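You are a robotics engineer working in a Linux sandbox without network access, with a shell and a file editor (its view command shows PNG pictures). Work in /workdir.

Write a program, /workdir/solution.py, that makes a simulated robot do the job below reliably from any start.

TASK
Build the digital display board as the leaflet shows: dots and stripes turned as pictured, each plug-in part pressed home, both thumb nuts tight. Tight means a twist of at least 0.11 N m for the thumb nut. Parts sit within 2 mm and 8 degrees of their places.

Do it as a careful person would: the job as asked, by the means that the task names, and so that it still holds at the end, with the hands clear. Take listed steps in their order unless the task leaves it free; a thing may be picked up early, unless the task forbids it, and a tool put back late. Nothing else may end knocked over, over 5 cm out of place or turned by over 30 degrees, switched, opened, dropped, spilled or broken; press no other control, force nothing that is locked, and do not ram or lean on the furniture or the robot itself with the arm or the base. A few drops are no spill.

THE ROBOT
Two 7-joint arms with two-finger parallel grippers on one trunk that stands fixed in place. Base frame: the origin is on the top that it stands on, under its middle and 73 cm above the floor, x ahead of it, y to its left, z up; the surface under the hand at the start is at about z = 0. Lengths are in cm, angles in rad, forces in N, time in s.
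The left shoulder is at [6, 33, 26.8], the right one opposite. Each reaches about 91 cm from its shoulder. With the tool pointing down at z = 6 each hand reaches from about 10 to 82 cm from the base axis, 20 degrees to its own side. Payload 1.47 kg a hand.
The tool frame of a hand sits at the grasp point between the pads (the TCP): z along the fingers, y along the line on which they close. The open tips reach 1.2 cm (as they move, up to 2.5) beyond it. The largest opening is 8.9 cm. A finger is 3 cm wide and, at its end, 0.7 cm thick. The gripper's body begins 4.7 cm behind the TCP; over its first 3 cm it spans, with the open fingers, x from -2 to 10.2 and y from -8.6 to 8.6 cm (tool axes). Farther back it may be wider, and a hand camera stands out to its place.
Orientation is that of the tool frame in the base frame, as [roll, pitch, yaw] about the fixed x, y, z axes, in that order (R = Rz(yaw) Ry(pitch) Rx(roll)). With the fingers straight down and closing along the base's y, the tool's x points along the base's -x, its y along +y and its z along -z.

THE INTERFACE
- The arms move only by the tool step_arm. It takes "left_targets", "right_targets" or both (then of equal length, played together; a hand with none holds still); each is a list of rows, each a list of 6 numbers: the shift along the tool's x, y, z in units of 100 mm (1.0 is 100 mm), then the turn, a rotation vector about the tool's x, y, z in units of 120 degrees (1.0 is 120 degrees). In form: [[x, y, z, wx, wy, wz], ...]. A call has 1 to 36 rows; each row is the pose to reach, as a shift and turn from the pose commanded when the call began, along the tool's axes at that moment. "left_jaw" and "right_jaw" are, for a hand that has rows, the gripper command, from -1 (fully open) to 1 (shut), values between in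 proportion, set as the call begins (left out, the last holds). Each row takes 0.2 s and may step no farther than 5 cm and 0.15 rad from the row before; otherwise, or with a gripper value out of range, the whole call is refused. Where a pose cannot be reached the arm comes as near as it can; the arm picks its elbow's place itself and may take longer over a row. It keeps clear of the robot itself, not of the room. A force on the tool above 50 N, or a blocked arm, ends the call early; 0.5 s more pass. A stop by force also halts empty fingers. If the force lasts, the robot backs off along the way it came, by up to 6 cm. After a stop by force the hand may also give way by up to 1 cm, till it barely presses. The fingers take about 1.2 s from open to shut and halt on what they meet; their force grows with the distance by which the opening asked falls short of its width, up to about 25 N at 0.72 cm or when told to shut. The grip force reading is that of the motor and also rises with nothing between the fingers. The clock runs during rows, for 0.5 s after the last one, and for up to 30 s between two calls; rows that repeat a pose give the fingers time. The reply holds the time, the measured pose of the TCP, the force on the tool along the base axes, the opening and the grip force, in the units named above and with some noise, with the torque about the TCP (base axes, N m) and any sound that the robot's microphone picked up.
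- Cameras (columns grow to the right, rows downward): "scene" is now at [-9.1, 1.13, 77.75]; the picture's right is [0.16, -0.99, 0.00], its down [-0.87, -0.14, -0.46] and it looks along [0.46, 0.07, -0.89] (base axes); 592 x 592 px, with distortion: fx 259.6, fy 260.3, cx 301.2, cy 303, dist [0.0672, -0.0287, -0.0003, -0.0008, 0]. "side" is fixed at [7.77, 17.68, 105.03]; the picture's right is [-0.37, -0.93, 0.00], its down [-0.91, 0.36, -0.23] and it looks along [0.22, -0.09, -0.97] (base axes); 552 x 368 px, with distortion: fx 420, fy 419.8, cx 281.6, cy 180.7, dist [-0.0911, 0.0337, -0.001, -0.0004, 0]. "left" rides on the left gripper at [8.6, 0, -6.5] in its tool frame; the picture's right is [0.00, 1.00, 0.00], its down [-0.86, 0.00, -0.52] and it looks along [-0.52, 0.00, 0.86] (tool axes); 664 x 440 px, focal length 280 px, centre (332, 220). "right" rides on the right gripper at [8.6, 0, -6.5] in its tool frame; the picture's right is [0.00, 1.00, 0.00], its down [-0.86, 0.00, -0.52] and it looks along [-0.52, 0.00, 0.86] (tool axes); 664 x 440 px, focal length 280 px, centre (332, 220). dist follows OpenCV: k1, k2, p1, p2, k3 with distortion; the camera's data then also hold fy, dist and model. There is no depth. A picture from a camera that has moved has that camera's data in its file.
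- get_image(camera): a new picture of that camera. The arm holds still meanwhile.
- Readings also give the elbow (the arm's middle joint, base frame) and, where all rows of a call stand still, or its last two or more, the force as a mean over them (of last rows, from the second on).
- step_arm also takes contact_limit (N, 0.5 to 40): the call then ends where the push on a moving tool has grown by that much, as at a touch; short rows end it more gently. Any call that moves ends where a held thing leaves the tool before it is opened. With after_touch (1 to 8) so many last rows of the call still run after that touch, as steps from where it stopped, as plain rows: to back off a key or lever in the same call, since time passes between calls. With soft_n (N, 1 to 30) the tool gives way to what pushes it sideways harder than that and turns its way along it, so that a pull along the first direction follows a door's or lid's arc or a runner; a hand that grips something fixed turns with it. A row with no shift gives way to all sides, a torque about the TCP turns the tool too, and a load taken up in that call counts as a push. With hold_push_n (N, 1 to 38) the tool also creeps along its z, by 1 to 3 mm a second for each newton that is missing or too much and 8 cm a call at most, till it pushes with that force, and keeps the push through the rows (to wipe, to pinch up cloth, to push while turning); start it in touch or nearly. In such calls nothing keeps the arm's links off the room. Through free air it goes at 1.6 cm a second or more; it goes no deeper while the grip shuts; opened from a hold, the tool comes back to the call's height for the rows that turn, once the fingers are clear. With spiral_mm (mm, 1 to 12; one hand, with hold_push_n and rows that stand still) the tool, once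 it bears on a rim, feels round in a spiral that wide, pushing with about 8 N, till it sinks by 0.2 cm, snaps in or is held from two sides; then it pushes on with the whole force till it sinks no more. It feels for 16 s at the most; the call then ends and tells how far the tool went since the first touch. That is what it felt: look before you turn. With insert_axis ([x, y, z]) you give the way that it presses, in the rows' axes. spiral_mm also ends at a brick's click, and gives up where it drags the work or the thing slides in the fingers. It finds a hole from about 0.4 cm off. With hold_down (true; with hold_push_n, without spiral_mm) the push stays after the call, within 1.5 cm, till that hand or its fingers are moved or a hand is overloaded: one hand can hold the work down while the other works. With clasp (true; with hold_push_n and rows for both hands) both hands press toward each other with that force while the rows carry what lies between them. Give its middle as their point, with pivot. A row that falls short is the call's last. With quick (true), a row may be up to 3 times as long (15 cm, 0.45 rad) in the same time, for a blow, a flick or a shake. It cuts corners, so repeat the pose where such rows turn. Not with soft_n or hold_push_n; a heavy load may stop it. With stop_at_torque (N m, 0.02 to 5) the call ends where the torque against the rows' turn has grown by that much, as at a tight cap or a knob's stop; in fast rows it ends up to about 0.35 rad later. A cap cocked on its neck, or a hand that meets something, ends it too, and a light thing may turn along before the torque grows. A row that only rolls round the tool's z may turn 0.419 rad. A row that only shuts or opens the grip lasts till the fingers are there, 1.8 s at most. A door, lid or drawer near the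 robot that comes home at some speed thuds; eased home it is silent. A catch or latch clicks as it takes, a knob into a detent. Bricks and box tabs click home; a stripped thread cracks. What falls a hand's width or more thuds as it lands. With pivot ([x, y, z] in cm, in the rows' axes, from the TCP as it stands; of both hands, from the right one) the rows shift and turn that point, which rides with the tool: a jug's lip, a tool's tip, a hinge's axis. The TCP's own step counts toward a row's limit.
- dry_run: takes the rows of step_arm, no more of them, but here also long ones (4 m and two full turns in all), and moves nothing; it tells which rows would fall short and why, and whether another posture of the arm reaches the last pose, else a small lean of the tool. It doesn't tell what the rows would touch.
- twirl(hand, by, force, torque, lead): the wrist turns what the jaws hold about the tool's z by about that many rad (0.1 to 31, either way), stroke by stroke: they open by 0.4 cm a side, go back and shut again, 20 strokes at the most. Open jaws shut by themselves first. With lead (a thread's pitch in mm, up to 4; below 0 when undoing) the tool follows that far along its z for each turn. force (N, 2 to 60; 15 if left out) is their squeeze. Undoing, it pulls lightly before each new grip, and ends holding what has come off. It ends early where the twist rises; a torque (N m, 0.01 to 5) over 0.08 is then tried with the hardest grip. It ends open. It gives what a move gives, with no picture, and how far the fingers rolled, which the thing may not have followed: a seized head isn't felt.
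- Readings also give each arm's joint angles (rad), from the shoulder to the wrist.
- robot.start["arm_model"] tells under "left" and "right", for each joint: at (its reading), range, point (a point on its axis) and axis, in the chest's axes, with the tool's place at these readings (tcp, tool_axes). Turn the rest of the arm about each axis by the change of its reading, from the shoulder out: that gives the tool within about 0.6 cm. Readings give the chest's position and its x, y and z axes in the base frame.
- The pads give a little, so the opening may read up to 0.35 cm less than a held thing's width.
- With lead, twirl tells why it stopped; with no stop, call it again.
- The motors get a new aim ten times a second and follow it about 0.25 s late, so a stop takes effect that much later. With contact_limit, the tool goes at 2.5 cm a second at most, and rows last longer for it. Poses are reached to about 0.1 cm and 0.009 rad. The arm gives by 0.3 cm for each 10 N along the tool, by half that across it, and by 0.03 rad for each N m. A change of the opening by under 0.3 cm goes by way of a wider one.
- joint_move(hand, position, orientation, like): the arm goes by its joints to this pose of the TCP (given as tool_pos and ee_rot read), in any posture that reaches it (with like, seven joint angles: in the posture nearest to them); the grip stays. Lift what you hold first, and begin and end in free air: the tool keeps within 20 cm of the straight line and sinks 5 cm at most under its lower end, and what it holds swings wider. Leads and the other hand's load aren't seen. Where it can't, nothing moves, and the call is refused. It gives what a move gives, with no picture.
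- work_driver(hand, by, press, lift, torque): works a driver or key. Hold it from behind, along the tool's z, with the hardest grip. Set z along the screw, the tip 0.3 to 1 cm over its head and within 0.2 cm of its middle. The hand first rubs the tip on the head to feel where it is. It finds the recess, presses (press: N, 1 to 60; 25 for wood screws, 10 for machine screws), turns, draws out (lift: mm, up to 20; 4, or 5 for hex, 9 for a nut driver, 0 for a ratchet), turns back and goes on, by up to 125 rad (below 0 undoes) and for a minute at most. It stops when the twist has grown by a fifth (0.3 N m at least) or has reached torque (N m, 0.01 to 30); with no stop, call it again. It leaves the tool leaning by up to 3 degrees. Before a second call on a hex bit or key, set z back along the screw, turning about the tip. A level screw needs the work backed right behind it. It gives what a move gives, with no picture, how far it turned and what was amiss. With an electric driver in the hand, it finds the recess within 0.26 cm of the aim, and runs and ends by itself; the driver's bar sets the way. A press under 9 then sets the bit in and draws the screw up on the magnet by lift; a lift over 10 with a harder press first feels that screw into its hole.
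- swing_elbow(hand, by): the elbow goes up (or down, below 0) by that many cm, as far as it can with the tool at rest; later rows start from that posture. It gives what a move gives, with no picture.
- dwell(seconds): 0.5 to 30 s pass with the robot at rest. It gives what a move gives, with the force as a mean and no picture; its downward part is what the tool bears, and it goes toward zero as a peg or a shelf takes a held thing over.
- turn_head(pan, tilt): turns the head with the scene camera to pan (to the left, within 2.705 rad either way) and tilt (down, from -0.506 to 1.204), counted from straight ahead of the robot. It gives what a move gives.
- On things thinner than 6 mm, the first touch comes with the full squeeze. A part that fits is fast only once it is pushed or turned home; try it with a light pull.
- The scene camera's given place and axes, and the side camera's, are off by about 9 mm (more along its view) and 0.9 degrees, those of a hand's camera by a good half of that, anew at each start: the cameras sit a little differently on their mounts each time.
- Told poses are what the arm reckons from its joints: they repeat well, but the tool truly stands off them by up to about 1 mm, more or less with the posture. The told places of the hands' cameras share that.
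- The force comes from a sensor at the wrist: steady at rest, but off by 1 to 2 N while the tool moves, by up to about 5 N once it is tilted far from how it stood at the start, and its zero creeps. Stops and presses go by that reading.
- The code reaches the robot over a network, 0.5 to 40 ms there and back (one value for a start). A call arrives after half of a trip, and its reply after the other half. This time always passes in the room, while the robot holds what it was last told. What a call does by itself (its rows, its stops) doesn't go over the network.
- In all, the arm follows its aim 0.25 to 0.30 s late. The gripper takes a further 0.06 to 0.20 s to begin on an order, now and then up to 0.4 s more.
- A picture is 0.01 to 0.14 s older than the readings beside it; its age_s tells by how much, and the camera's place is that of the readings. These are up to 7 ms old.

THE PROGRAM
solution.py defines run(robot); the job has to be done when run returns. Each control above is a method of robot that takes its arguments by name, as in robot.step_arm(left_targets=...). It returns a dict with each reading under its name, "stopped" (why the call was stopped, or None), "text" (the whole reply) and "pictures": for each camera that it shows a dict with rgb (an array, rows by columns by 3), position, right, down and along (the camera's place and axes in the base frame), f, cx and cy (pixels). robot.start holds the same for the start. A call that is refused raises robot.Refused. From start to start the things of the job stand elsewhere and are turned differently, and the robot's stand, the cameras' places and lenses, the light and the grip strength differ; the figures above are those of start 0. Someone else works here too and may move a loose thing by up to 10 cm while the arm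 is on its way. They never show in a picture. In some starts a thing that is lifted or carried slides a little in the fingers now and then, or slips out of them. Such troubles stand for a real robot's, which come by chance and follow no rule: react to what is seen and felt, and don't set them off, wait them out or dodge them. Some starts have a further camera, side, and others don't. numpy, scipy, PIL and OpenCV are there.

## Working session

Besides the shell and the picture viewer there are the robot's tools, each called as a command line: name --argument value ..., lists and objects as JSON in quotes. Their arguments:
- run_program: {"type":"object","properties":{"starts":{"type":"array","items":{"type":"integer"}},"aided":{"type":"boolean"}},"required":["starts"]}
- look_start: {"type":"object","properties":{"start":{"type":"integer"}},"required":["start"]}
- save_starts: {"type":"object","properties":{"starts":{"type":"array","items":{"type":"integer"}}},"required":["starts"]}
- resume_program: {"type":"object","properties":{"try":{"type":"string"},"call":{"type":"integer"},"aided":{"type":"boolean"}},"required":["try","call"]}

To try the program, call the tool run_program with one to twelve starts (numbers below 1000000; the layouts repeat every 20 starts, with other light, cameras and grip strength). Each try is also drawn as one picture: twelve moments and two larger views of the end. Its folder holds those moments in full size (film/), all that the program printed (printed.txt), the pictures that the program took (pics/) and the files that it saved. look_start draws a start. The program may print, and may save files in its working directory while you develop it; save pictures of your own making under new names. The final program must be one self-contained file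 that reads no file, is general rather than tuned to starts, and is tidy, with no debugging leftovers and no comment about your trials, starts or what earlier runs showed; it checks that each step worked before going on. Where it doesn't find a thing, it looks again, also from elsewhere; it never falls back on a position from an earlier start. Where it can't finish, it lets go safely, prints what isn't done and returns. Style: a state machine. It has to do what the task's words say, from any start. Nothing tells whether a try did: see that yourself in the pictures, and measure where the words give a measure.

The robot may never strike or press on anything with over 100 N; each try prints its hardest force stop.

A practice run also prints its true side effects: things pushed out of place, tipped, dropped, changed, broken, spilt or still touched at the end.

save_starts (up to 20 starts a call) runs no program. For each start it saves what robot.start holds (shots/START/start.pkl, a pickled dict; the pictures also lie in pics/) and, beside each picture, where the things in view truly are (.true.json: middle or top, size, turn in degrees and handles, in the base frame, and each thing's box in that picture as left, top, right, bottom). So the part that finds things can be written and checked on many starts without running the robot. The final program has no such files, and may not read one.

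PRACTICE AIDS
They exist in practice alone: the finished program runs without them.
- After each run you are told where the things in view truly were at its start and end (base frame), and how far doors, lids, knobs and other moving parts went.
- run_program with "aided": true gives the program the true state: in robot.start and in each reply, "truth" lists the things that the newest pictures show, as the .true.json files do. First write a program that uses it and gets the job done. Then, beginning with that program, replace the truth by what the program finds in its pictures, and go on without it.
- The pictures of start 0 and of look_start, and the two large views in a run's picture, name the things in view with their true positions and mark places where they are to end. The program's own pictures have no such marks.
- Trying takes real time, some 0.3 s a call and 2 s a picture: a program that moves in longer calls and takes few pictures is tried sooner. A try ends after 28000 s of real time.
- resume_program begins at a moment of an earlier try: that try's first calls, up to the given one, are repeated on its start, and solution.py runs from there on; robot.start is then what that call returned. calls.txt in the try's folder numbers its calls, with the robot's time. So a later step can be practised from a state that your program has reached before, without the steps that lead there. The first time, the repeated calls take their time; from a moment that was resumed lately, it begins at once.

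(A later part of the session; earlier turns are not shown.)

View /workdir/v/m.png

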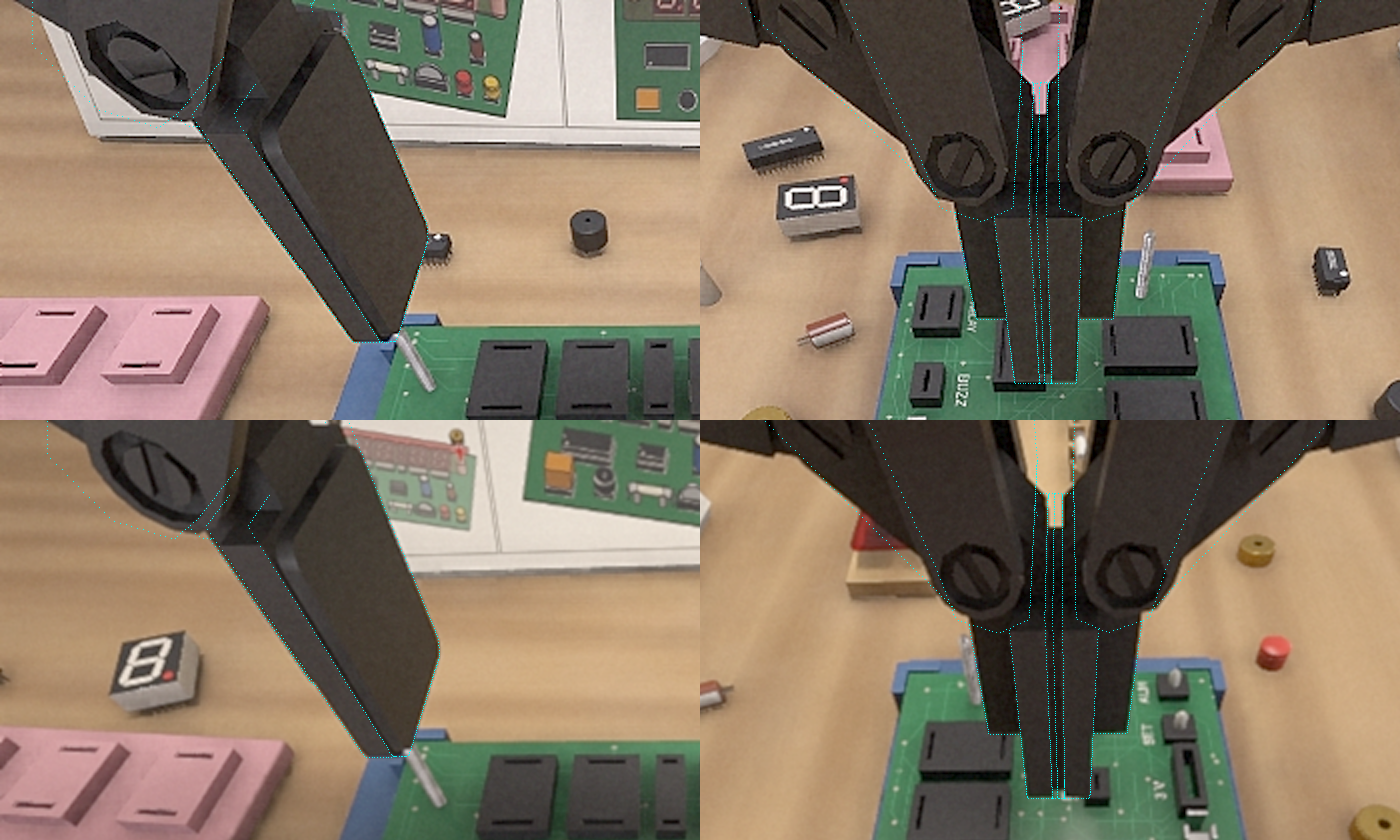

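```bash
cd /workdir; ls -la . src exp | head -100; wc -l src/*.py
```

```text
.:
total 120
drwxr-xr-x  9 agent agent  4096 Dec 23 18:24 .
drwxr-xr-x 22 root  root   4096 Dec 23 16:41 ..
-rw-r--r--  1 agent agent   555 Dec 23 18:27 dev.py
drwxr-xr-x  2 agent agent  4096 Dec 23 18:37 exp
-rw-r--r--  1 agent agent   266 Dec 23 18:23 lib.py
-rwxr-xr-x  1 agent agent    61 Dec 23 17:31 mk.sh
-rw-r--r--  1 agent agent  1423 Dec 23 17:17 ortho.py
drwxr-xr-x  2 agent agent  4096 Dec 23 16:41 pics
-rwxr-xr-x  1 agent agent    88 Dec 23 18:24 py
drwxr-xr-x 36 agent agent  4096 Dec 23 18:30 runs
drwxr-xr-x 22 agent agent  4096 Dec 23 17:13 shots
-rw-r--r--  1 agent agent  1161 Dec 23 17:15 show.py
-rw-r--r--  1 agent agent 49838 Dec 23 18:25 solution.py
drwxr-xr-x  2 agent agent  4096 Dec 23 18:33 src
drwxr-xr-x  3 agent agent  4096 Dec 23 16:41 start0
-rw-r--r--  1 agent agent   642 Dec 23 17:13 truth.py
drwxr-xr-x  2 agent agent  4096 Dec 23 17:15 v

exp:
total 156
drwxr-xr-x 2 agent agent  4096 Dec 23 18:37 .
drwxr-xr-x 9 agent agent  4096 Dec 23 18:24 ..
-rw-r--r-- 1 agent agent  3565 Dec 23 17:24 ba0.pkl
-rw-r--r-- 1 agent agent  3386 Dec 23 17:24 ba0.py
-rw-r--r-- 1 agent agent 13213 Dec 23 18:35 cal.pkl
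-rw-r--r-- 1 agent agent   818 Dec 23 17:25 col0.py
-rw-r--r-- 1 agent agent   595 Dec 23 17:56 cr.py
-rw-r--r-- 1 agent agent  1422 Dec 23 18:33 data.py
-rw-r--r-- 1 agent agent  2699 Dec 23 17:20 e1.py
-rw-r--r-- 1 agent agent  2499 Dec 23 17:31 e2.py
-rw-r--r-- 1 agent agent   896 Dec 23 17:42 e3.py
-rw-r--r-- 1 agent agent   246 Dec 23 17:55 e4.py
-rw-r--r-- 1 agent agent  2917 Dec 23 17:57 e5.py
-rw-r--r-- 1 agent agent  1404 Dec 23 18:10 e6.py
-rw-r--r-- 1 agent agent  1602 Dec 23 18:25 e7.py
-rw-r--r-- 1 agent agent  1020 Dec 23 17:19 kin0.py
-rw-r--r-- 1 agent agent  1029 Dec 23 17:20 kin1.py
-rw-r--r-- 1 agent agent   756 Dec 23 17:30 kin2.py
-rw-r--r-- 1 agent agent  2339 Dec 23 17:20 lib0.py
-rw-r--r-- 1 agent agent  2313 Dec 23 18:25 log.py
-rw-r--r-- 1 agent agent  2284 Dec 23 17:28 m1.py
-rw-r--r-- 1 agent agent  1887 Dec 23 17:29 m2.py
-rw-r--r-- 1 agent agent  1459 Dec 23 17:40 m3.py
-rw-r--r-- 1 agent agent  1349 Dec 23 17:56 m4.py
-rw-r--r-- 1 agent agent   709 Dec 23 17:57 m5.py
-rw-r--r-- 1 agent agent  1294 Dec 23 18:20 m6.py
-rw-r--r-- 1 agent agent  4373 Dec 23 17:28 meas.py
-rw-r--r-- 1 agent agent  1114 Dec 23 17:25 or1.py
-rw-r--r-- 1 agent agent   701 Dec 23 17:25 or2.py
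-rw-r--r-- 1 agent agent  1247 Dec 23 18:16 or3.py
-rw-r--r-- 1 agent agent  1597 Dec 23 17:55 plib.py
-rw-r--r-- 1 agent agent   626 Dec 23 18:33 t_cal.py
-rw-r--r-- 1 agent agent   663 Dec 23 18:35 t_fing.py
-rw-r--r-- 1 agent agent  3943 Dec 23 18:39 t_fing2.py
-rw-r--r-- 1 agent agent   359 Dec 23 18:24 t_rb.py

src:
total 80
drwxr-xr-x 2 agent agent  4096 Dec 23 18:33 .
drwxr-xr-x 9 agent agent  4096 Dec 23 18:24 ..
-rw-r--r-- 1 agent agent  1687 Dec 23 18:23 a_geom.py
-rw-r--r-- 1 agent agent  4580 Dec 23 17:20 b_kin.py
-rw-r--r-- 1 agent agent  6676 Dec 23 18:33 c_solid.py
-rw-r--r-- 1 agent agent 11714 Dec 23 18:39 d_models.py
-rw-r--r-- 1 agent agent  9745 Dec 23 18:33 e_view.py
-rw-r--r-- 1 agent agent  8499 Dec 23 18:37 f_fit.py
-rw-r--r-- 1 agent agent 11323 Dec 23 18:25 g_arm.py
-rw-r--r-- 1 agent agent  1735 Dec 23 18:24 h_scene.py
   69 src/a_geom.py
   88 src/b_kin.py
  139 src/c_solid.py
  246 src/d_models.py
  204 src/e_view.py
  167 src/f_fit.py
  240 src/g_arm.py
   33 src/h_scene.py
 1186 total
```

```bash
cd /workdir; cat src/a_geom.py src/b_kin.py src/c_solid.py
```

```text
import time
from dataclasses import dataclass, field

import cv2
import numpy as np
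from scipy import ndimage, optimize
from scipy.spatial import ConvexHull
from scipy.spatial.transform import Rotation

# ----------------------------------------------------------------------------
# Geometry. Lengths are in cm, poses are 4 x 4 matrices in the base frame.
# ----------------------------------------------------------------------------

X, Y, Z = np.eye(3)


def unit(v):
    v = np.asarray(v, float)
    return v / np.maximum(np.linalg.norm(v, axis=-1, keepdims=True), 1e-12)


def rot(axis, degrees):
    return Rotation.from_rotvec(np.radians(degrees) * unit(axis)).as_matrix()


def pose(p=(0, 0, 0), R=None):
    T = np.eye(4)
    T[:3, 3] = p
    if R is not None:
        T[:3, :3] = R
    return T


def inv(T):
    return pose(-T[:3, :3].T @ T[:3, 3], T[:3, :3].T)


def apply(T, points):
    return np.asarray(points, float) @ T[:3, :3].T + T[:3, 3]


def shifted(T, by):
    return pose(T[:3, 3] + by, T[:3, :3])


def twist(v):
    """The pose of a shift v[:3] and a rotation vector v[3:]."""
    return pose(v[:3], cv2.Rodrigues(np.array(v[3:6], float))[0])


def rotvec(R):
    return Rotation.from_matrix(R).as_rotvec()


def angle_between(a, b):
    return float(np.degrees(np.arccos(np.clip(unit(a) @ unit(b), -1, 1))))


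def heading(v):
    return float(np.degrees(np.arctan2(v[1], v[0])))


def wrap(degrees, period=360):
    return (degrees + period / 2) % period - period / 2


def downward(side, lean=0.0):
    """Tool axes with the camera toward the heading `side`, raised by `lean` degrees."""
    return rot(Z, side) @ rot(Y, -lean) @ np.diag([1.0, -1.0, -1.0])

# ----------------------------------------------------------------------------
# Arm kinematics
# ----------------------------------------------------------------------------


class Chain:
    """One arm's joints, from the model that the robot tells."""

    def __init__(self, model, chest):
        self.at = np.array(model["at"])
        self.low, self.high = np.array(model["range"]).T
        self.points = np.array(model["point"]) + chest
        self.axes = unit(model["axis"])
        self.tool = pose(np.array(model["tcp"]) + chest, Rotation.from_matrix(np.array(model["tool_axes"]).T).as_matrix())
        self.shoulder = self.points[0]
        self.sense = np.sign(self.axes[0, 2])
        self.balls = self._balls()

    def _balls(self):
        """Spheres round the links: (joint that carries it, centre at the model's readings, radius)."""
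        upright = self.frames(np.zeros((1, 7)))[0]
        outline = [(1, 0, 0, 6, 6), (1, 0, 9, 4, 6), (2, 0, 18, 0, 6), (2, 5.2, 29.3, 3, 6), (3, 5.2, 29.3, 6.5, 5),
                   (3, -2.5, 31, 5, 5), (3, -2.5, 39, 2, 5), (4, -2.5, 47, 0, 5), (4, -2.5, 55, 3, 5),
                   (4, -2.5, 63.5, 4, 5), (5, -10, 63.5, 0, 5), (5, -10, 70, 0, 4.5)]
        return [(j, apply(inv(upright[j]), self.shoulder + [x, s * y, z]), r)
                for j, x, z, y, r in outline for s in ((1, -1) if y else (1,))]

    def frames(self, q):
        """For postures q (n x 7), how each link has moved from the model's readings."""
        out = np.empty((len(q), 7, 4, 4))
        T = np.eye(4)
        for j in range(7):
            K = np.cross(np.eye(3), self.axes[j])
            a = (q[:, j] - self.at[j])[:, None, None]
            step = np.tile(np.eye(4), (len(q), 1, 1))
            step[:, :3, :3] += np.sin(a) * K + (1 - np.cos(a)) * (K @ K)
            step[:, :3, 3] = self.points[j] - step[:, :3, :3] @ self.points[j]
            out[:, j] = T = T @ step
        return out

    def tool_at(self, q):
        return self.frames(np.atleast_2d(q))[:, 6] @ self.tool

    def spheres(self, q):
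        """Centres (n x k x 3) and radii (k) of the spheres round the links."""
        F = self.frames(np.atleast_2d(q))
        centres = np.stack([F[:, j, :3, :3] @ c + F[:, j, :3, 3] for j, c, _ in self.balls], 1)
        return centres, np.array([r for _, _, r in self.balls])

    def solve(self, targets, q, rounds=25):
        """Postures near q (n x 7) that reach the targets (n x 4 x 4), and which of them do."""
        q = np.array(q, float)
        for _ in range(rounds):
            F = self.frames(q)
            T = F[:, 6] @ self.tool
            error = np.hstack([(targets[:, :3, 3] - T[:, :3, 3]) / 30,
                               rotvec(targets[:, :3, :3] @ T[:, :3, :3].transpose(0, 2, 1))])
            size = np.linalg.norm(error, axis=1)
            if size.max() < 3e-4:
                break
            axes = np.einsum("njab,jb->nja", F[:, :, :3, :3], self.axes)
            points = np.einsum("njab,jb->nja", F[:, :, :3, :3], self.points) + F[:, :, :3, 3]
            J = np.concatenate([np.cross(axes, T[:, None, :3, 3] - points) / 30, axes], 2)
            gain = np.linalg.solve(J.transpose(0, 2, 1) @ J + 1e-3 * np.eye(6), error[..., None])
            step = (J @ gain)[..., 0]
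            q += step / np.maximum(1, np.abs(step).max(1, keepdims=True) / 0.5)
            q[:, :6] = np.clip(q[:, :6], self.low[:6], self.high[:6])
        q[:, 6] = wrap(q[:, 6], 2 * np.pi)
        return q, (size < 2e-3) & (self.slack(q) >= 0)

    def slack(self, q):
        """How far the postures are from the nearest joint limit."""
        return np.minimum(q - self.low, self.high - q).min(-1)

    def postures(self, target):
        """Postures that reach the target with the elbow swung to different sides."""
        flange = apply(target, [0, 0, -15]) - self.shoulder
        toward = np.arctan2(flange[1], flange[0])
        bend = np.interp(np.hypot(*flange[:2]), [20, 70], [-0.5, 0.8])
        seeds = [[self.sense * (toward - swing), bend, self.sense * swing, 2.6 - bend, 0, 0.6, 0]
                 for swing in (0, 0.4, -0.4, 0.8, -0.8, 1.3, -1.3)]
        seeds += [[self.sense * toward, bend, 0, 2.6 - bend, roll, 0.3, 0] for roll in (1.2, -1.2, 2.4, -2.4)]
        seeds = np.array(seeds)
        spin = (self.tool_at(seeds)[:, :3, :3].transpose(0, 2, 1) @ target[:3, :3])
        seeds[:, 6] = self.sense * np.arctan2(spin[:, 1, 0] - spin[:, 0, 1], spin[:, 0, 0] + spin[:, 1, 1])
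        q, good = self.solve(np.tile(target, (len(seeds), 1, 1)), seeds)
        return q[good]

# ----------------------------------------------------------------------------
# Shapes: convex solids with painted faces
# ----------------------------------------------------------------------------


@dataclass
class Solid:
    corners: np.ndarray
    faces: list
    paints: list
    flat: bool = False
    thin: bool = False

    def __post_init__(self):
        loops = [self.corners[f] for f in self.faces]
        self.normals = unit([np.cross(p, np.roll(p, -1, 0)).sum(0) for p in loops])
        self.offsets = np.array([n @ p[0] for n, p in zip(self.normals, loops)])

    def moved(self, T):
        return Solid(apply(T, self.corners), self.faces, self.paints, self.flat, self.thin)


def prism(outline, z0, z1, paint, top=None, bottom=None, **flags):
    """A convex outline drawn up from z0 to z1; `paint` is one for all sides, or a list."""
    outline = np.array(outline, float)
    n = len(outline)
    if np.sum(outline[:, 0] * np.roll(outline[:, 1], -1) - outline[:, 1] * np.roll(outline[:, 0], -1)) < 0:
        outline = outline[::-1]
    sides = [paint] * n if isinstance(paint, str) else list(paint)
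    corners = np.vstack([np.c_[outline, np.full(n, z0)], np.c_[outline, np.full(n, z1)]])
    faces = [[i, (i + 1) % n, (i + 1) % n + n, i + n] for i in range(n)] + [list(range(n, 2 * n)), list(range(n))[::-1]]
    return Solid(corners, faces, sides + [top or sides[0], bottom or sides[0]], **flags)


def oblong(x, y, length, width):
    return [(x + i * length / 2, y + j * width / 2) for i, j in ((-1, -1), (1, -1), (1, 1), (-1, 1))]


def circle(x, y, radius, n=24):
    a = (np.arange(n) + 0.5) * 2 * np.pi / n
    return np.c_[x + radius * np.cos(a), y + radius * np.sin(a)]


def mark(outline, z, paint):
    """Print on an upward face at the height z."""
    return prism(outline, z - 0.001, z + 0.008, paint, flat=True)


class Shape:
    """Solids with sample points along their edges and over their faces."""

    def __init__(self, solids, step=0.1):
        self.solids = solids
        bodies = [s for s in solids if not s.flat]
        self.corners = np.vstack([s.corners for s in bodies])
        self.centre = (self.corners.min(0) + self.corners.max(0)) / 2
        self.radius = np.linalg.norm(self.corners - self.centre, axis=1).max()
        self.step = step
        self.plane_normals = np.vstack([s.normals for s in bodies])
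        self.plane_offsets = np.concatenate([s.offsets for s in bodies])
        self.first_plane = np.cumsum([0] + [len(s.faces) for s in bodies[:-1]])
        self._edges = None
        self._skins = {}

    def distance(self, points):
        """A lower bound of the distance from points to the shape; below 0 inside it."""
        gaps = points @ self.plane_normals.T - self.plane_offsets
        return np.maximum.reduceat(gaps, self.first_plane, axis=-1).min(-1)

    def hides(self, points, eye, grow=-0.005):
        """Which of the points the shape hides from the eye."""
        gaps = (points @ self.plane_normals.T - self.plane_offsets - grow).astype(np.float32)
        rate = (self.plane_normals @ eye - self.plane_offsets - grow).astype(np.float32) - gaps
        rate[np.abs(rate) < 1e-6] = 1e-6
        t = -gaps / rate
        enter = np.maximum.reduceat(np.where(rate < 0, t, 0), self.first_plane, axis=1)
        leave = np.minimum.reduceat(np.where(rate > 0, t, 1), self.first_plane, axis=1)
        return (np.maximum(enter, 0) < leave).any(1)

    def in_drawing_order(self, eye):
        """The solids from the bottom up, and of those on one level the far ones first."""
        return sorted(self.solids, key=lambda s: (s.flat, round(s.corners[:, 2].min(), 1), -np.linalg.norm(s.corners.mean(0) - eye)))

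    @property
    def edges(self):
        """Points on the edges, with the step to the next, the normals and paints of the two faces, and which are print."""
        if self._edges is None:
            rows, paints, printed = [], [], []
            for s in self.solids:
                if s.thin:
                    continue
                owner = {(f[i - 1], f[i]): k for k, f in enumerate(s.faces) for i in range(len(f))}
                for (i, j), a in owner.items():
                    b, along = owner[j, i], s.corners[j] - s.corners[i]
                    length = np.linalg.norm(along)
                    if i < j and length > 0.015:
                        n = max(1, round(length / self.step))
                        for t in (np.arange(n) + 0.5) / n:
                            rows.append([s.corners[i] + t * along, along / n, s.normals[a], s.normals[b]])
                            paints.append([PAINTS.index(s.paints[a]), PAINTS.index(s.paints[b])])
                            printed.append(s.flat)
            self._edges = *np.array(rows).transpose(1, 0, 2), np.array(paints), np.array(printed)
        return self._edges

    def skin(self, step):
        """Points over the outer faces, with their normals scaled by the area that they stand for, and their paints."""
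        if step not in self._skins:
            points, areas, paints = [], [], []
            marks = [s for s in self.solids if s.flat]
            for s in self.solids:
                for face, normal, paint in zip(s.faces, s.normals, s.paints):
                    if s.thin or (s.flat and face is not s.faces[-2]):
                        continue
                    p, area = scatter(s.corners[face], normal, step)
                    keep = self.distance(p + 0.02 * normal) > 0
                    for m in marks:
                        if m is not s:
                            keep &= ((p + 0.004 * normal) @ m.normals.T - m.offsets).max(1) > 0
                    points += list(p[keep])
                    areas += [normal * area] * keep.sum()
                    paints += [PAINTS.index(paint)] * keep.sum()
            self._skins[step] = np.array(points, np.float32), np.array(areas, np.float32), np.array(paints)
        return self._skins[step]


def scatter(loop, normal, step):
    """Points spread evenly over a convex face, and the area of each."""
    sides = np.roll(loop, -1, 0) - loop
    u = unit(sides[np.linalg.norm(sides, axis=1).argmax()])
    axes = np.array([u, np.cross(normal, u)])
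    flat = (loop - loop[0]) @ axes.T
    low, span = flat.min(0), np.ptp(flat, axis=0)
    n = np.maximum(1, np.round(span / step)).astype(int)
    grid = low + (np.argwhere(np.ones(n)) + 0.5) * span / n
    points = loop[0] + grid @ axes
    inward = np.cross(normal, sides)
    points = points[(points @ inward.T >= np.sum(inward * loop, 1)).all(1)]
    return points, np.linalg.norm(np.cross(loop, np.roll(loop, -1, 0)).sum(0)) / 2 / max(len(points), 1)
```

```bash
cd /workdir; cat src/d_models.py
```

```text
# ----------------------------------------------------------------------------
# The kit, the fixtures and the hand
# ----------------------------------------------------------------------------

PIN = 0.55
PCB_TOP, SOCKET_TOP = 1.6, 2.2
FULL_OPENING = 8.89


@dataclass(eq=False)
class Kind:
    """A sort of part. Its frame stands at its foot; a round body has its axis along z."""

    name: str
    size: tuple
    solids: list
    pins: list = ()
    round: bool = False
    spins: int = 1
    flips: bool = False

    def __post_init__(self):
        self.middle = np.array([0, 0, PIN * bool(self.pins) + self.size[2] / 2])
        self.half = np.array(self.size) / 2
        self.body = Shape(self.solids)
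        self.shape = Shape(self.solids + list(self.pins))
        flips = [np.eye(3), rot(X, 180)][:1 + self.flips]
        self.same = [self.turned(rot(Z, 360 * i / self.spins) @ R) for i in range(self.spins) for R in flips]
        self.rests = self._rests()

    def turned(self, R):
        return pose(self.middle) @ pose(R=R) @ pose(-self.middle)

    def _rests(self):
        """The poses in which the part can lie on a level surface, with its middle above the origin."""
        rests = []
        corners = self.shape.corners - self.middle
        for facet in ConvexHull(corners).equations:
            up, height = -facet[:3], -facet[3]
            if any(abs(angle_between(up, Z) - angle_between(other[2, :3], Z)) < 8 and (self.round or up @ (other @ T)[2, :3] > 0.99)
                   for other in rests for T in self.same[:2]) or (self.flips and up[2] < -0.5):
                continue
            R = Rotation.align_vectors([Z], [up])[0].as_matrix()
            feet = (corners[corners @ up < 0.02 - height] @ R[:2].T).astype(np.float32)
            if cv2.pointPolygonTest(cv2.convexHull(feet), (0, 0), True) > 0.02:
                rests.append(pose(height * Z, R) @ pose(-self.middle))
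        return rests


def block(length, width, height, paint, top=None, x=0, y=0, z=0, **flags):
    return prism(oblong(x, y, length, width), z, z + height, paint, top, **flags)


def disc(diameter, height, paint, top=None, bottom=None, x=0, y=0, z=0, n=24):
    return prism(circle(x, y, diameter / 2, n), z, z + height, paint, top, bottom)


def dot(x, y, diameter, z, paint):
    return mark(circle(x, y, diameter / 2, 12), z, paint)


def combs(length, apart):
    return [block(length, 0.08, PIN, "pins", y=y, thin=True) for y in (-apart / 2, apart / 2)]


def legs(apart):
    return [block(0.1, 0.1, PIN, "wire", x=x) for x in (-apart / 2, apart / 2)]


def digit():
    top = PIN + 0.85
    bars = [oblong(0.11 * y - 0.065, y, 1.0, 0.26) for y in (-1.19, 0, 1.19)]
    bars += [[(x + 0.11 * b + a, b) for a, b in oblong(0, y, 0.26, 0.95)] for x in (-0.63, 0.52) for y in (-0.6, 0.6)]
    marks = [mark(bar, top, "white") for bar in bars] + [dot(0.9, -1.24, 0.36, top, "red")]
    return Kind("digit", (2.5, 3.4, 0.85), [block(2.5, 3.4, 0.85, "grey", "black", z=PIN), *marks], combs(1.2, 2.54))


def colon():
    marks = [dot(0, y, 0.38, PIN + 0.85, "white") for y in (-0.6, 0.6)]
    return Kind("colon", (1.0, 3.4, 0.85), [block(1.0, 3.4, 0.85, "grey", "black", z=PIN), *marks], combs(0.45, 2.54), spins=2)


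def chip(name, length, width, spot, text, rows):
    marks = [dot(*spot, 0.3, PIN + 0.45, "white"), mark(oblong(0.2, 0, text, 0.33), PIN + 0.45, "text")]
    return Kind(name, (length, width, 0.45), [block(length, width, 0.45, "black", z=PIN), *marks], combs(length - 0.35, rows))


def capacitor(name, diameter, height, paint, apart):
    sleeve = ["stripe" if abs(i - 13) <= 1 else paint for i in range(27)]
    can = disc(diameter, height, sleeve, "metal", paint, z=PIN, n=27)
    return Kind(name, (diameter, diameter, height), [can], legs(apart), round=True)


def ring(name, diameter, height, paint, top, hole):
    mouth = dot(0, 0, hole, height, "hole")
    solids = [disc(diameter, height, paint, top, top), mouth, mouth.moved(pose(height * Z, rot(X, 180)))]
    return Kind(name, (diameter, diameter, height), solids, round=True, spins=24, flips=True)


def cap(paint):
    solids = [disc(1.28, 0.92, paint), dot(0, 0, 0.45, 0, "hole").moved(pose(R=rot(X, 180)))]
    return Kind(f"{paint} cap", (1.28, 1.28, 0.92), solids, round=True, spins=24)


def pane():
    outline = [(i * x, j * y) for i, j in ((1, 1), (-1, 1), (-1, -1), (1, -1)) for x, y in ((8.8, 1.85), (8.55, 2.1))[::i * j]]
    return Kind("pane", (17.6, 4.2, 0.25), [prism(outline, 0, 0.25, "glass")], spins=2, flips=True)


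KINDS = {kind.name: kind for kind in [
    digit(), colon(), pane(), cap("red"), cap("yellow"),
    chip("long chip", 3.55, 1.5, (-1.37, -0.51), 1.5, 1.2),
    chip("short chip", 2.0, 1.0, (-0.58, -0.29), 1.0, 0.76),
    capacitor("blue capacitor", 1.3, 2.15, "blue", 0.5),
    capacitor("brown capacitor", 1.0, 1.55, "brown", 0.35),
    Kind("relay", (1.9, 1.5, 1.45), [block(1.9, 1.5, 1.45, "orange", z=PIN)], combs(1.25, 1.0), spins=2),
    Kind("buzzer", (1.6, 1.6, 0.95), [disc(1.6, 0.95, "black", z=PIN), dot(0, 0, 0.26, PIN + 0.95, "pit")], legs(0.65),
         round=True, spins=2),
    Kind("fuse", (0.62, 0.62, 3.2), [disc(0.62, 0.6, "metal", n=12), disc(0.58, 2.0, "white", z=0.6, n=12),
                                     disc(0.62, 0.6, "metal", z=2.6, n=12)], round=True, spins=12, flips=True),
    Kind("cell", (2.0, 2.0, 0.32), [disc(2.0, 0.32, "metal", "mirror", "mirror")], round=True, spins=24, flips=True),
    ring("spacer", 1.1, 1.7, "grey", "white", 0.5),
    ring("nut", 1.8, 0.72, "knurl", "brass", 0.44),
]}


@dataclass(eq=False)
class Seat:
    """Where a part belongs in the board's frame: x runs to the right and y to the back."""

    label: str
    kind: Kind
    place: np.ndarray


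def seat(label, name, x, y, z=SOCKET_TOP - PIN, R=None):
    kind = KINDS[name]
    return Seat(label, kind, pose([x, y, z]) if R is None else pose([x, y, z], R) @ pose(-kind.middle))


SEATS = [
    *[seat(f"digit {i + 1}", "digit", x, 3.3) for i, x in enumerate((-5.1, -2.2, 2.2, 5.1))],
    seat("colon", "colon", 0, 3.3),
    seat("long chip", "long chip", -5.2, -1.2), seat("short chip", "short chip", -0.4, -1.2),
    seat("blue capacitor", "blue capacitor", 3.4, -1.2), seat("brown capacitor", "brown capacitor", 6.8, -1.2),
    seat("relay", "relay", -6.8, -4.3), seat("buzzer", "buzzer", -3.4, -4.3),
    seat("fuse", "fuse", 0.1, -4.3, 2.4, rot(Y, 90)), seat("cell", "cell", 3.5, -4.3, 2.6, rot(X, 90)),
    seat("red cap", "red cap", 6.1, -4.3, 2.05), seat("yellow cap", "yellow cap", 8.3, -4.3, 2.05),
    seat("left spacer", "spacer", -7.9, 3.3, PCB_TOP), seat("right spacer", "spacer", 7.9, 3.3, PCB_TOP),
    seat("pane", "pane", 0, 3.3, 3.3),
    seat("left nut", "nut", -7.9, 3.3, 3.55), seat("right nut", "nut", 7.9, 3.3, 3.55),
]


def socket(x, y, length, width, slot, apart, foot=PCB_TOP, paint="black"):
    slots = [mark(oblong(x, y + dy, slot, 0.16), foot + 0.6, "pit") for dy in {-apart / 2, apart / 2}]
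    return [block(length, width, 0.6, paint, x=x, y=y, z=foot), *slots]


def board_shape():
    solids = [block(23.35, 13.1, 0.5, "navy", y=0.15)]
    for i in (-1, 1):
        for j in (-1, 1):
            solids += [block(0.5, 1.7, 1.22, "navy", x=9.8 * i, y=0.15 + 5.7 * j, z=0.5),
                       block(1.2, 0.5, 1.22, "navy", x=8.95 * i, y=0.15 + 6.3 * j, z=0.5)]
        solids += [dot(10.8 * i, 0.15, 0.8, 0.5, "metal"), disc(0.36, 2.95, "metal", x=7.9 * i, y=3.3, z=PCB_TOP, n=8),
                   block(0.5, 0.9, 0.9, "metal", x=0.1 + i, y=-4.3, z=PCB_TOP, thin=True),
                   block(0.1, 0.6, 1.0, "metal", x=0.1 + 1.73 * i, y=-4.3, z=PCB_TOP, thin=True),
                   block(1.2, 1.2, 0.43, "black", x=7.2 + 1.1 * i, y=-4.3, z=PCB_TOP),
                   disc(0.4, 0.47, "metal", x=7.2 + 1.1 * i, y=-4.3, z=2.03, n=8)]
    solids += [block(19, 12, 0.16, "green", y=0.15, z=PCB_TOP - 0.16), block(2.6, 0.9, 0.9, "black", x=3.5, y=-4.3, z=PCB_TOP)]
    for row in [(x, 3.3, 2.3, 3.2, 1.32, 2.54) for x in (-5.1, -2.2, 2.2, 5.1)] + [
            (0, 3.3, 1.0, 3.2, 0.56, 2.54), (-5.2, -1.2, 3.8, 1.8, 3.35, 1.2), (-0.4, -1.2, 2.2, 1.3, 1.75, 0.76),
            (3.4, -1.2, 1.3, 0.9, 0.65, 0), (6.8, -1.2, 1.1, 0.9, 0.49, 0), (-6.8, -4.3, 2.1, 1.7, 1.35, 1.0),
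            (-3.4, -4.3, 1.5, 1.0, 0.9, 0)]:
        solids += socket(*row)
    return Shape(solids, 0.25)


def foam_shape():
    solids = [block(18, 13.6, 0.5, "pink")]
    for row in [(x, 4.05, 2.5, 3.4, 1.4, 2.54) for x in (-6.6, -2.2, 2.2, 6.6)] + [
            (-7.0, -2.0, 1.2, 3.4, 0.6, 2.54), (-2.1, -0.4, 4.0, 2.0, 3.4, 1.2), (2.8, -0.4, 1.5, 1.1, 0.7, 0),
            (6.8, -0.4, 1.3, 1.1, 0.55, 0), (-2.1, -4.4, 2.4, 1.5, 1.8, 0.76), (2.8, -4.4, 2.3, 1.9, 1.4, 1.0),
            (6.8, -4.4, 1.7, 1.2, 0.95, 0)]:
        solids += socket(*row, foot=0.5, paint="pink")
    return Shape(solids, 0.3)


def rack_shape():
    solids = [block(17.2, 13.6, 1.0, "pine"), block(2.5, 1.0, 0.8, "pine", x=5.3, y=-4.5, z=1)]
    for i in (-1, 1):
        solids += [block(0.7, 3.3, 1.0, "pine", x=5.5 * i, y=4.5, z=1), block(0.4, 1.0, 0.9, "pine", x=0.43 + i, y=-4.5, z=1),
                   disc(0.36, 0.8, "pine", x=-4.9 + 1.6 * i, y=-0.4, z=1, n=6)]
    return Shape(solids, 0.3)


BOARD, FOAM, RACK = board_shape(), foam_shape(), rack_shape()
LEAFLET = Shape([prism([(0, 0), (22, 0), (22, 34), (20, 34)], -21, 21, "paper").moved(pose(R=rot(X, 90)))], 0.5)


def room_shape(board, leaflet):
    """Walls, leaflet, camera mast and arm columns, from the board's place and the middle of the leaflet's foot."""
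    return Shape([
        block(400, 100, 280, "paper", y=board[1] + 61.5 + 50, z=-80),
        block(100, 400, 280, "paper", x=board[0] + 39 + 50, z=-80),
        *[solid.moved(T) for T in leaflet for solid in LEAFLET.solids],
        disc(10, 12, "black", n=8),
        block(20, 5.5, 4, "black", x=-1.5, z=8),
        disc(5.4, 75, "black", n=8).moved(pose([-1.5, 0, 11], rot(Y, -11))),
        *[disc(10, 20, "paper", x=6, y=y, n=12) for y in (33, -33)],
    ])


# Spheres round the hand in the tool frame (x, y, z, radius); the last HAND_TIPS are the fingers.
HAND_BALLS = np.array([[0, 0, -13, 5], [0, 2.5, -8.5, 4], [0, -2.5, -8.5, 4], [0, 6, -5, 2.6], [0, -6, -5, 2.6],
                       [8.9, 0, -6.8, 2.3], [6, 0, -10, 2.3], [0, 2.5, -2, 2.2], [0, -2.5, -2, 2.2], [0, 0, 0.8, 1.7]])
HAND_TIPS = 3


def fingertip(opening):
    """How far the fingers reach beyond the TCP."""
    return np.sqrt(5.5 ** 2 - (opening / 2 - 0.9) ** 2) - 3.03


FINGER = np.array([1.68, 0.58, 0.3, 0.0, 1.55, 0.0, 0.9, 1.35, 1.2, 1.25, 0.03])


def finger_solids(opening):
    """The pad, the plate, the rib and the links of both fingers, in the tool frame."""
    hw, t, c, dz, hp, inset, hr, r0, t0, t1, dy = FINGER
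    y, z = opening / 2 + dy, fingertip(opening) + dz

    def plate(half, end, near, far):
        outline = [(-half, z - 4.1), (-half, end - c), (c - half, end), (half - c, end), (half, end - c), (half, z - 4.1)]
        return prism(outline, -far, -near, "black").moved(pose(R=rot(X, 90)))

    def rib(half, outline):
        return prism(outline, -half, half, "black").moved(pose(R=np.array([Y, Z, X]).T))

    finger = [plate(hp, z - inset, y, y + 0.13), plate(hw, z, y + 0.13, y + t),
              rib(hr, [(y + t, z - r0), (y + t0, z - r0), (y + t1, z - 3.6), (y + t, z - 3.6)]),
              rib(2.0, [(y + 0.3, z - 4.4), (y + 0.7, z - 4.2), (y + 1.2, z - 4.4), (y + 1.3, z - 5.0), (2.4, -7.5), (0.5, -7.5)]),
              rib(0.9, [(y + 0.2, z - 3.6), (y + 1.3, z - 3.6), (0.6 * y + 4.3, -5.5), (0.6 * y + 0.9, -5.5)])]
    return finger + [solid.moved(pose(R=rot(Z, 180))) for solid in finger]
```

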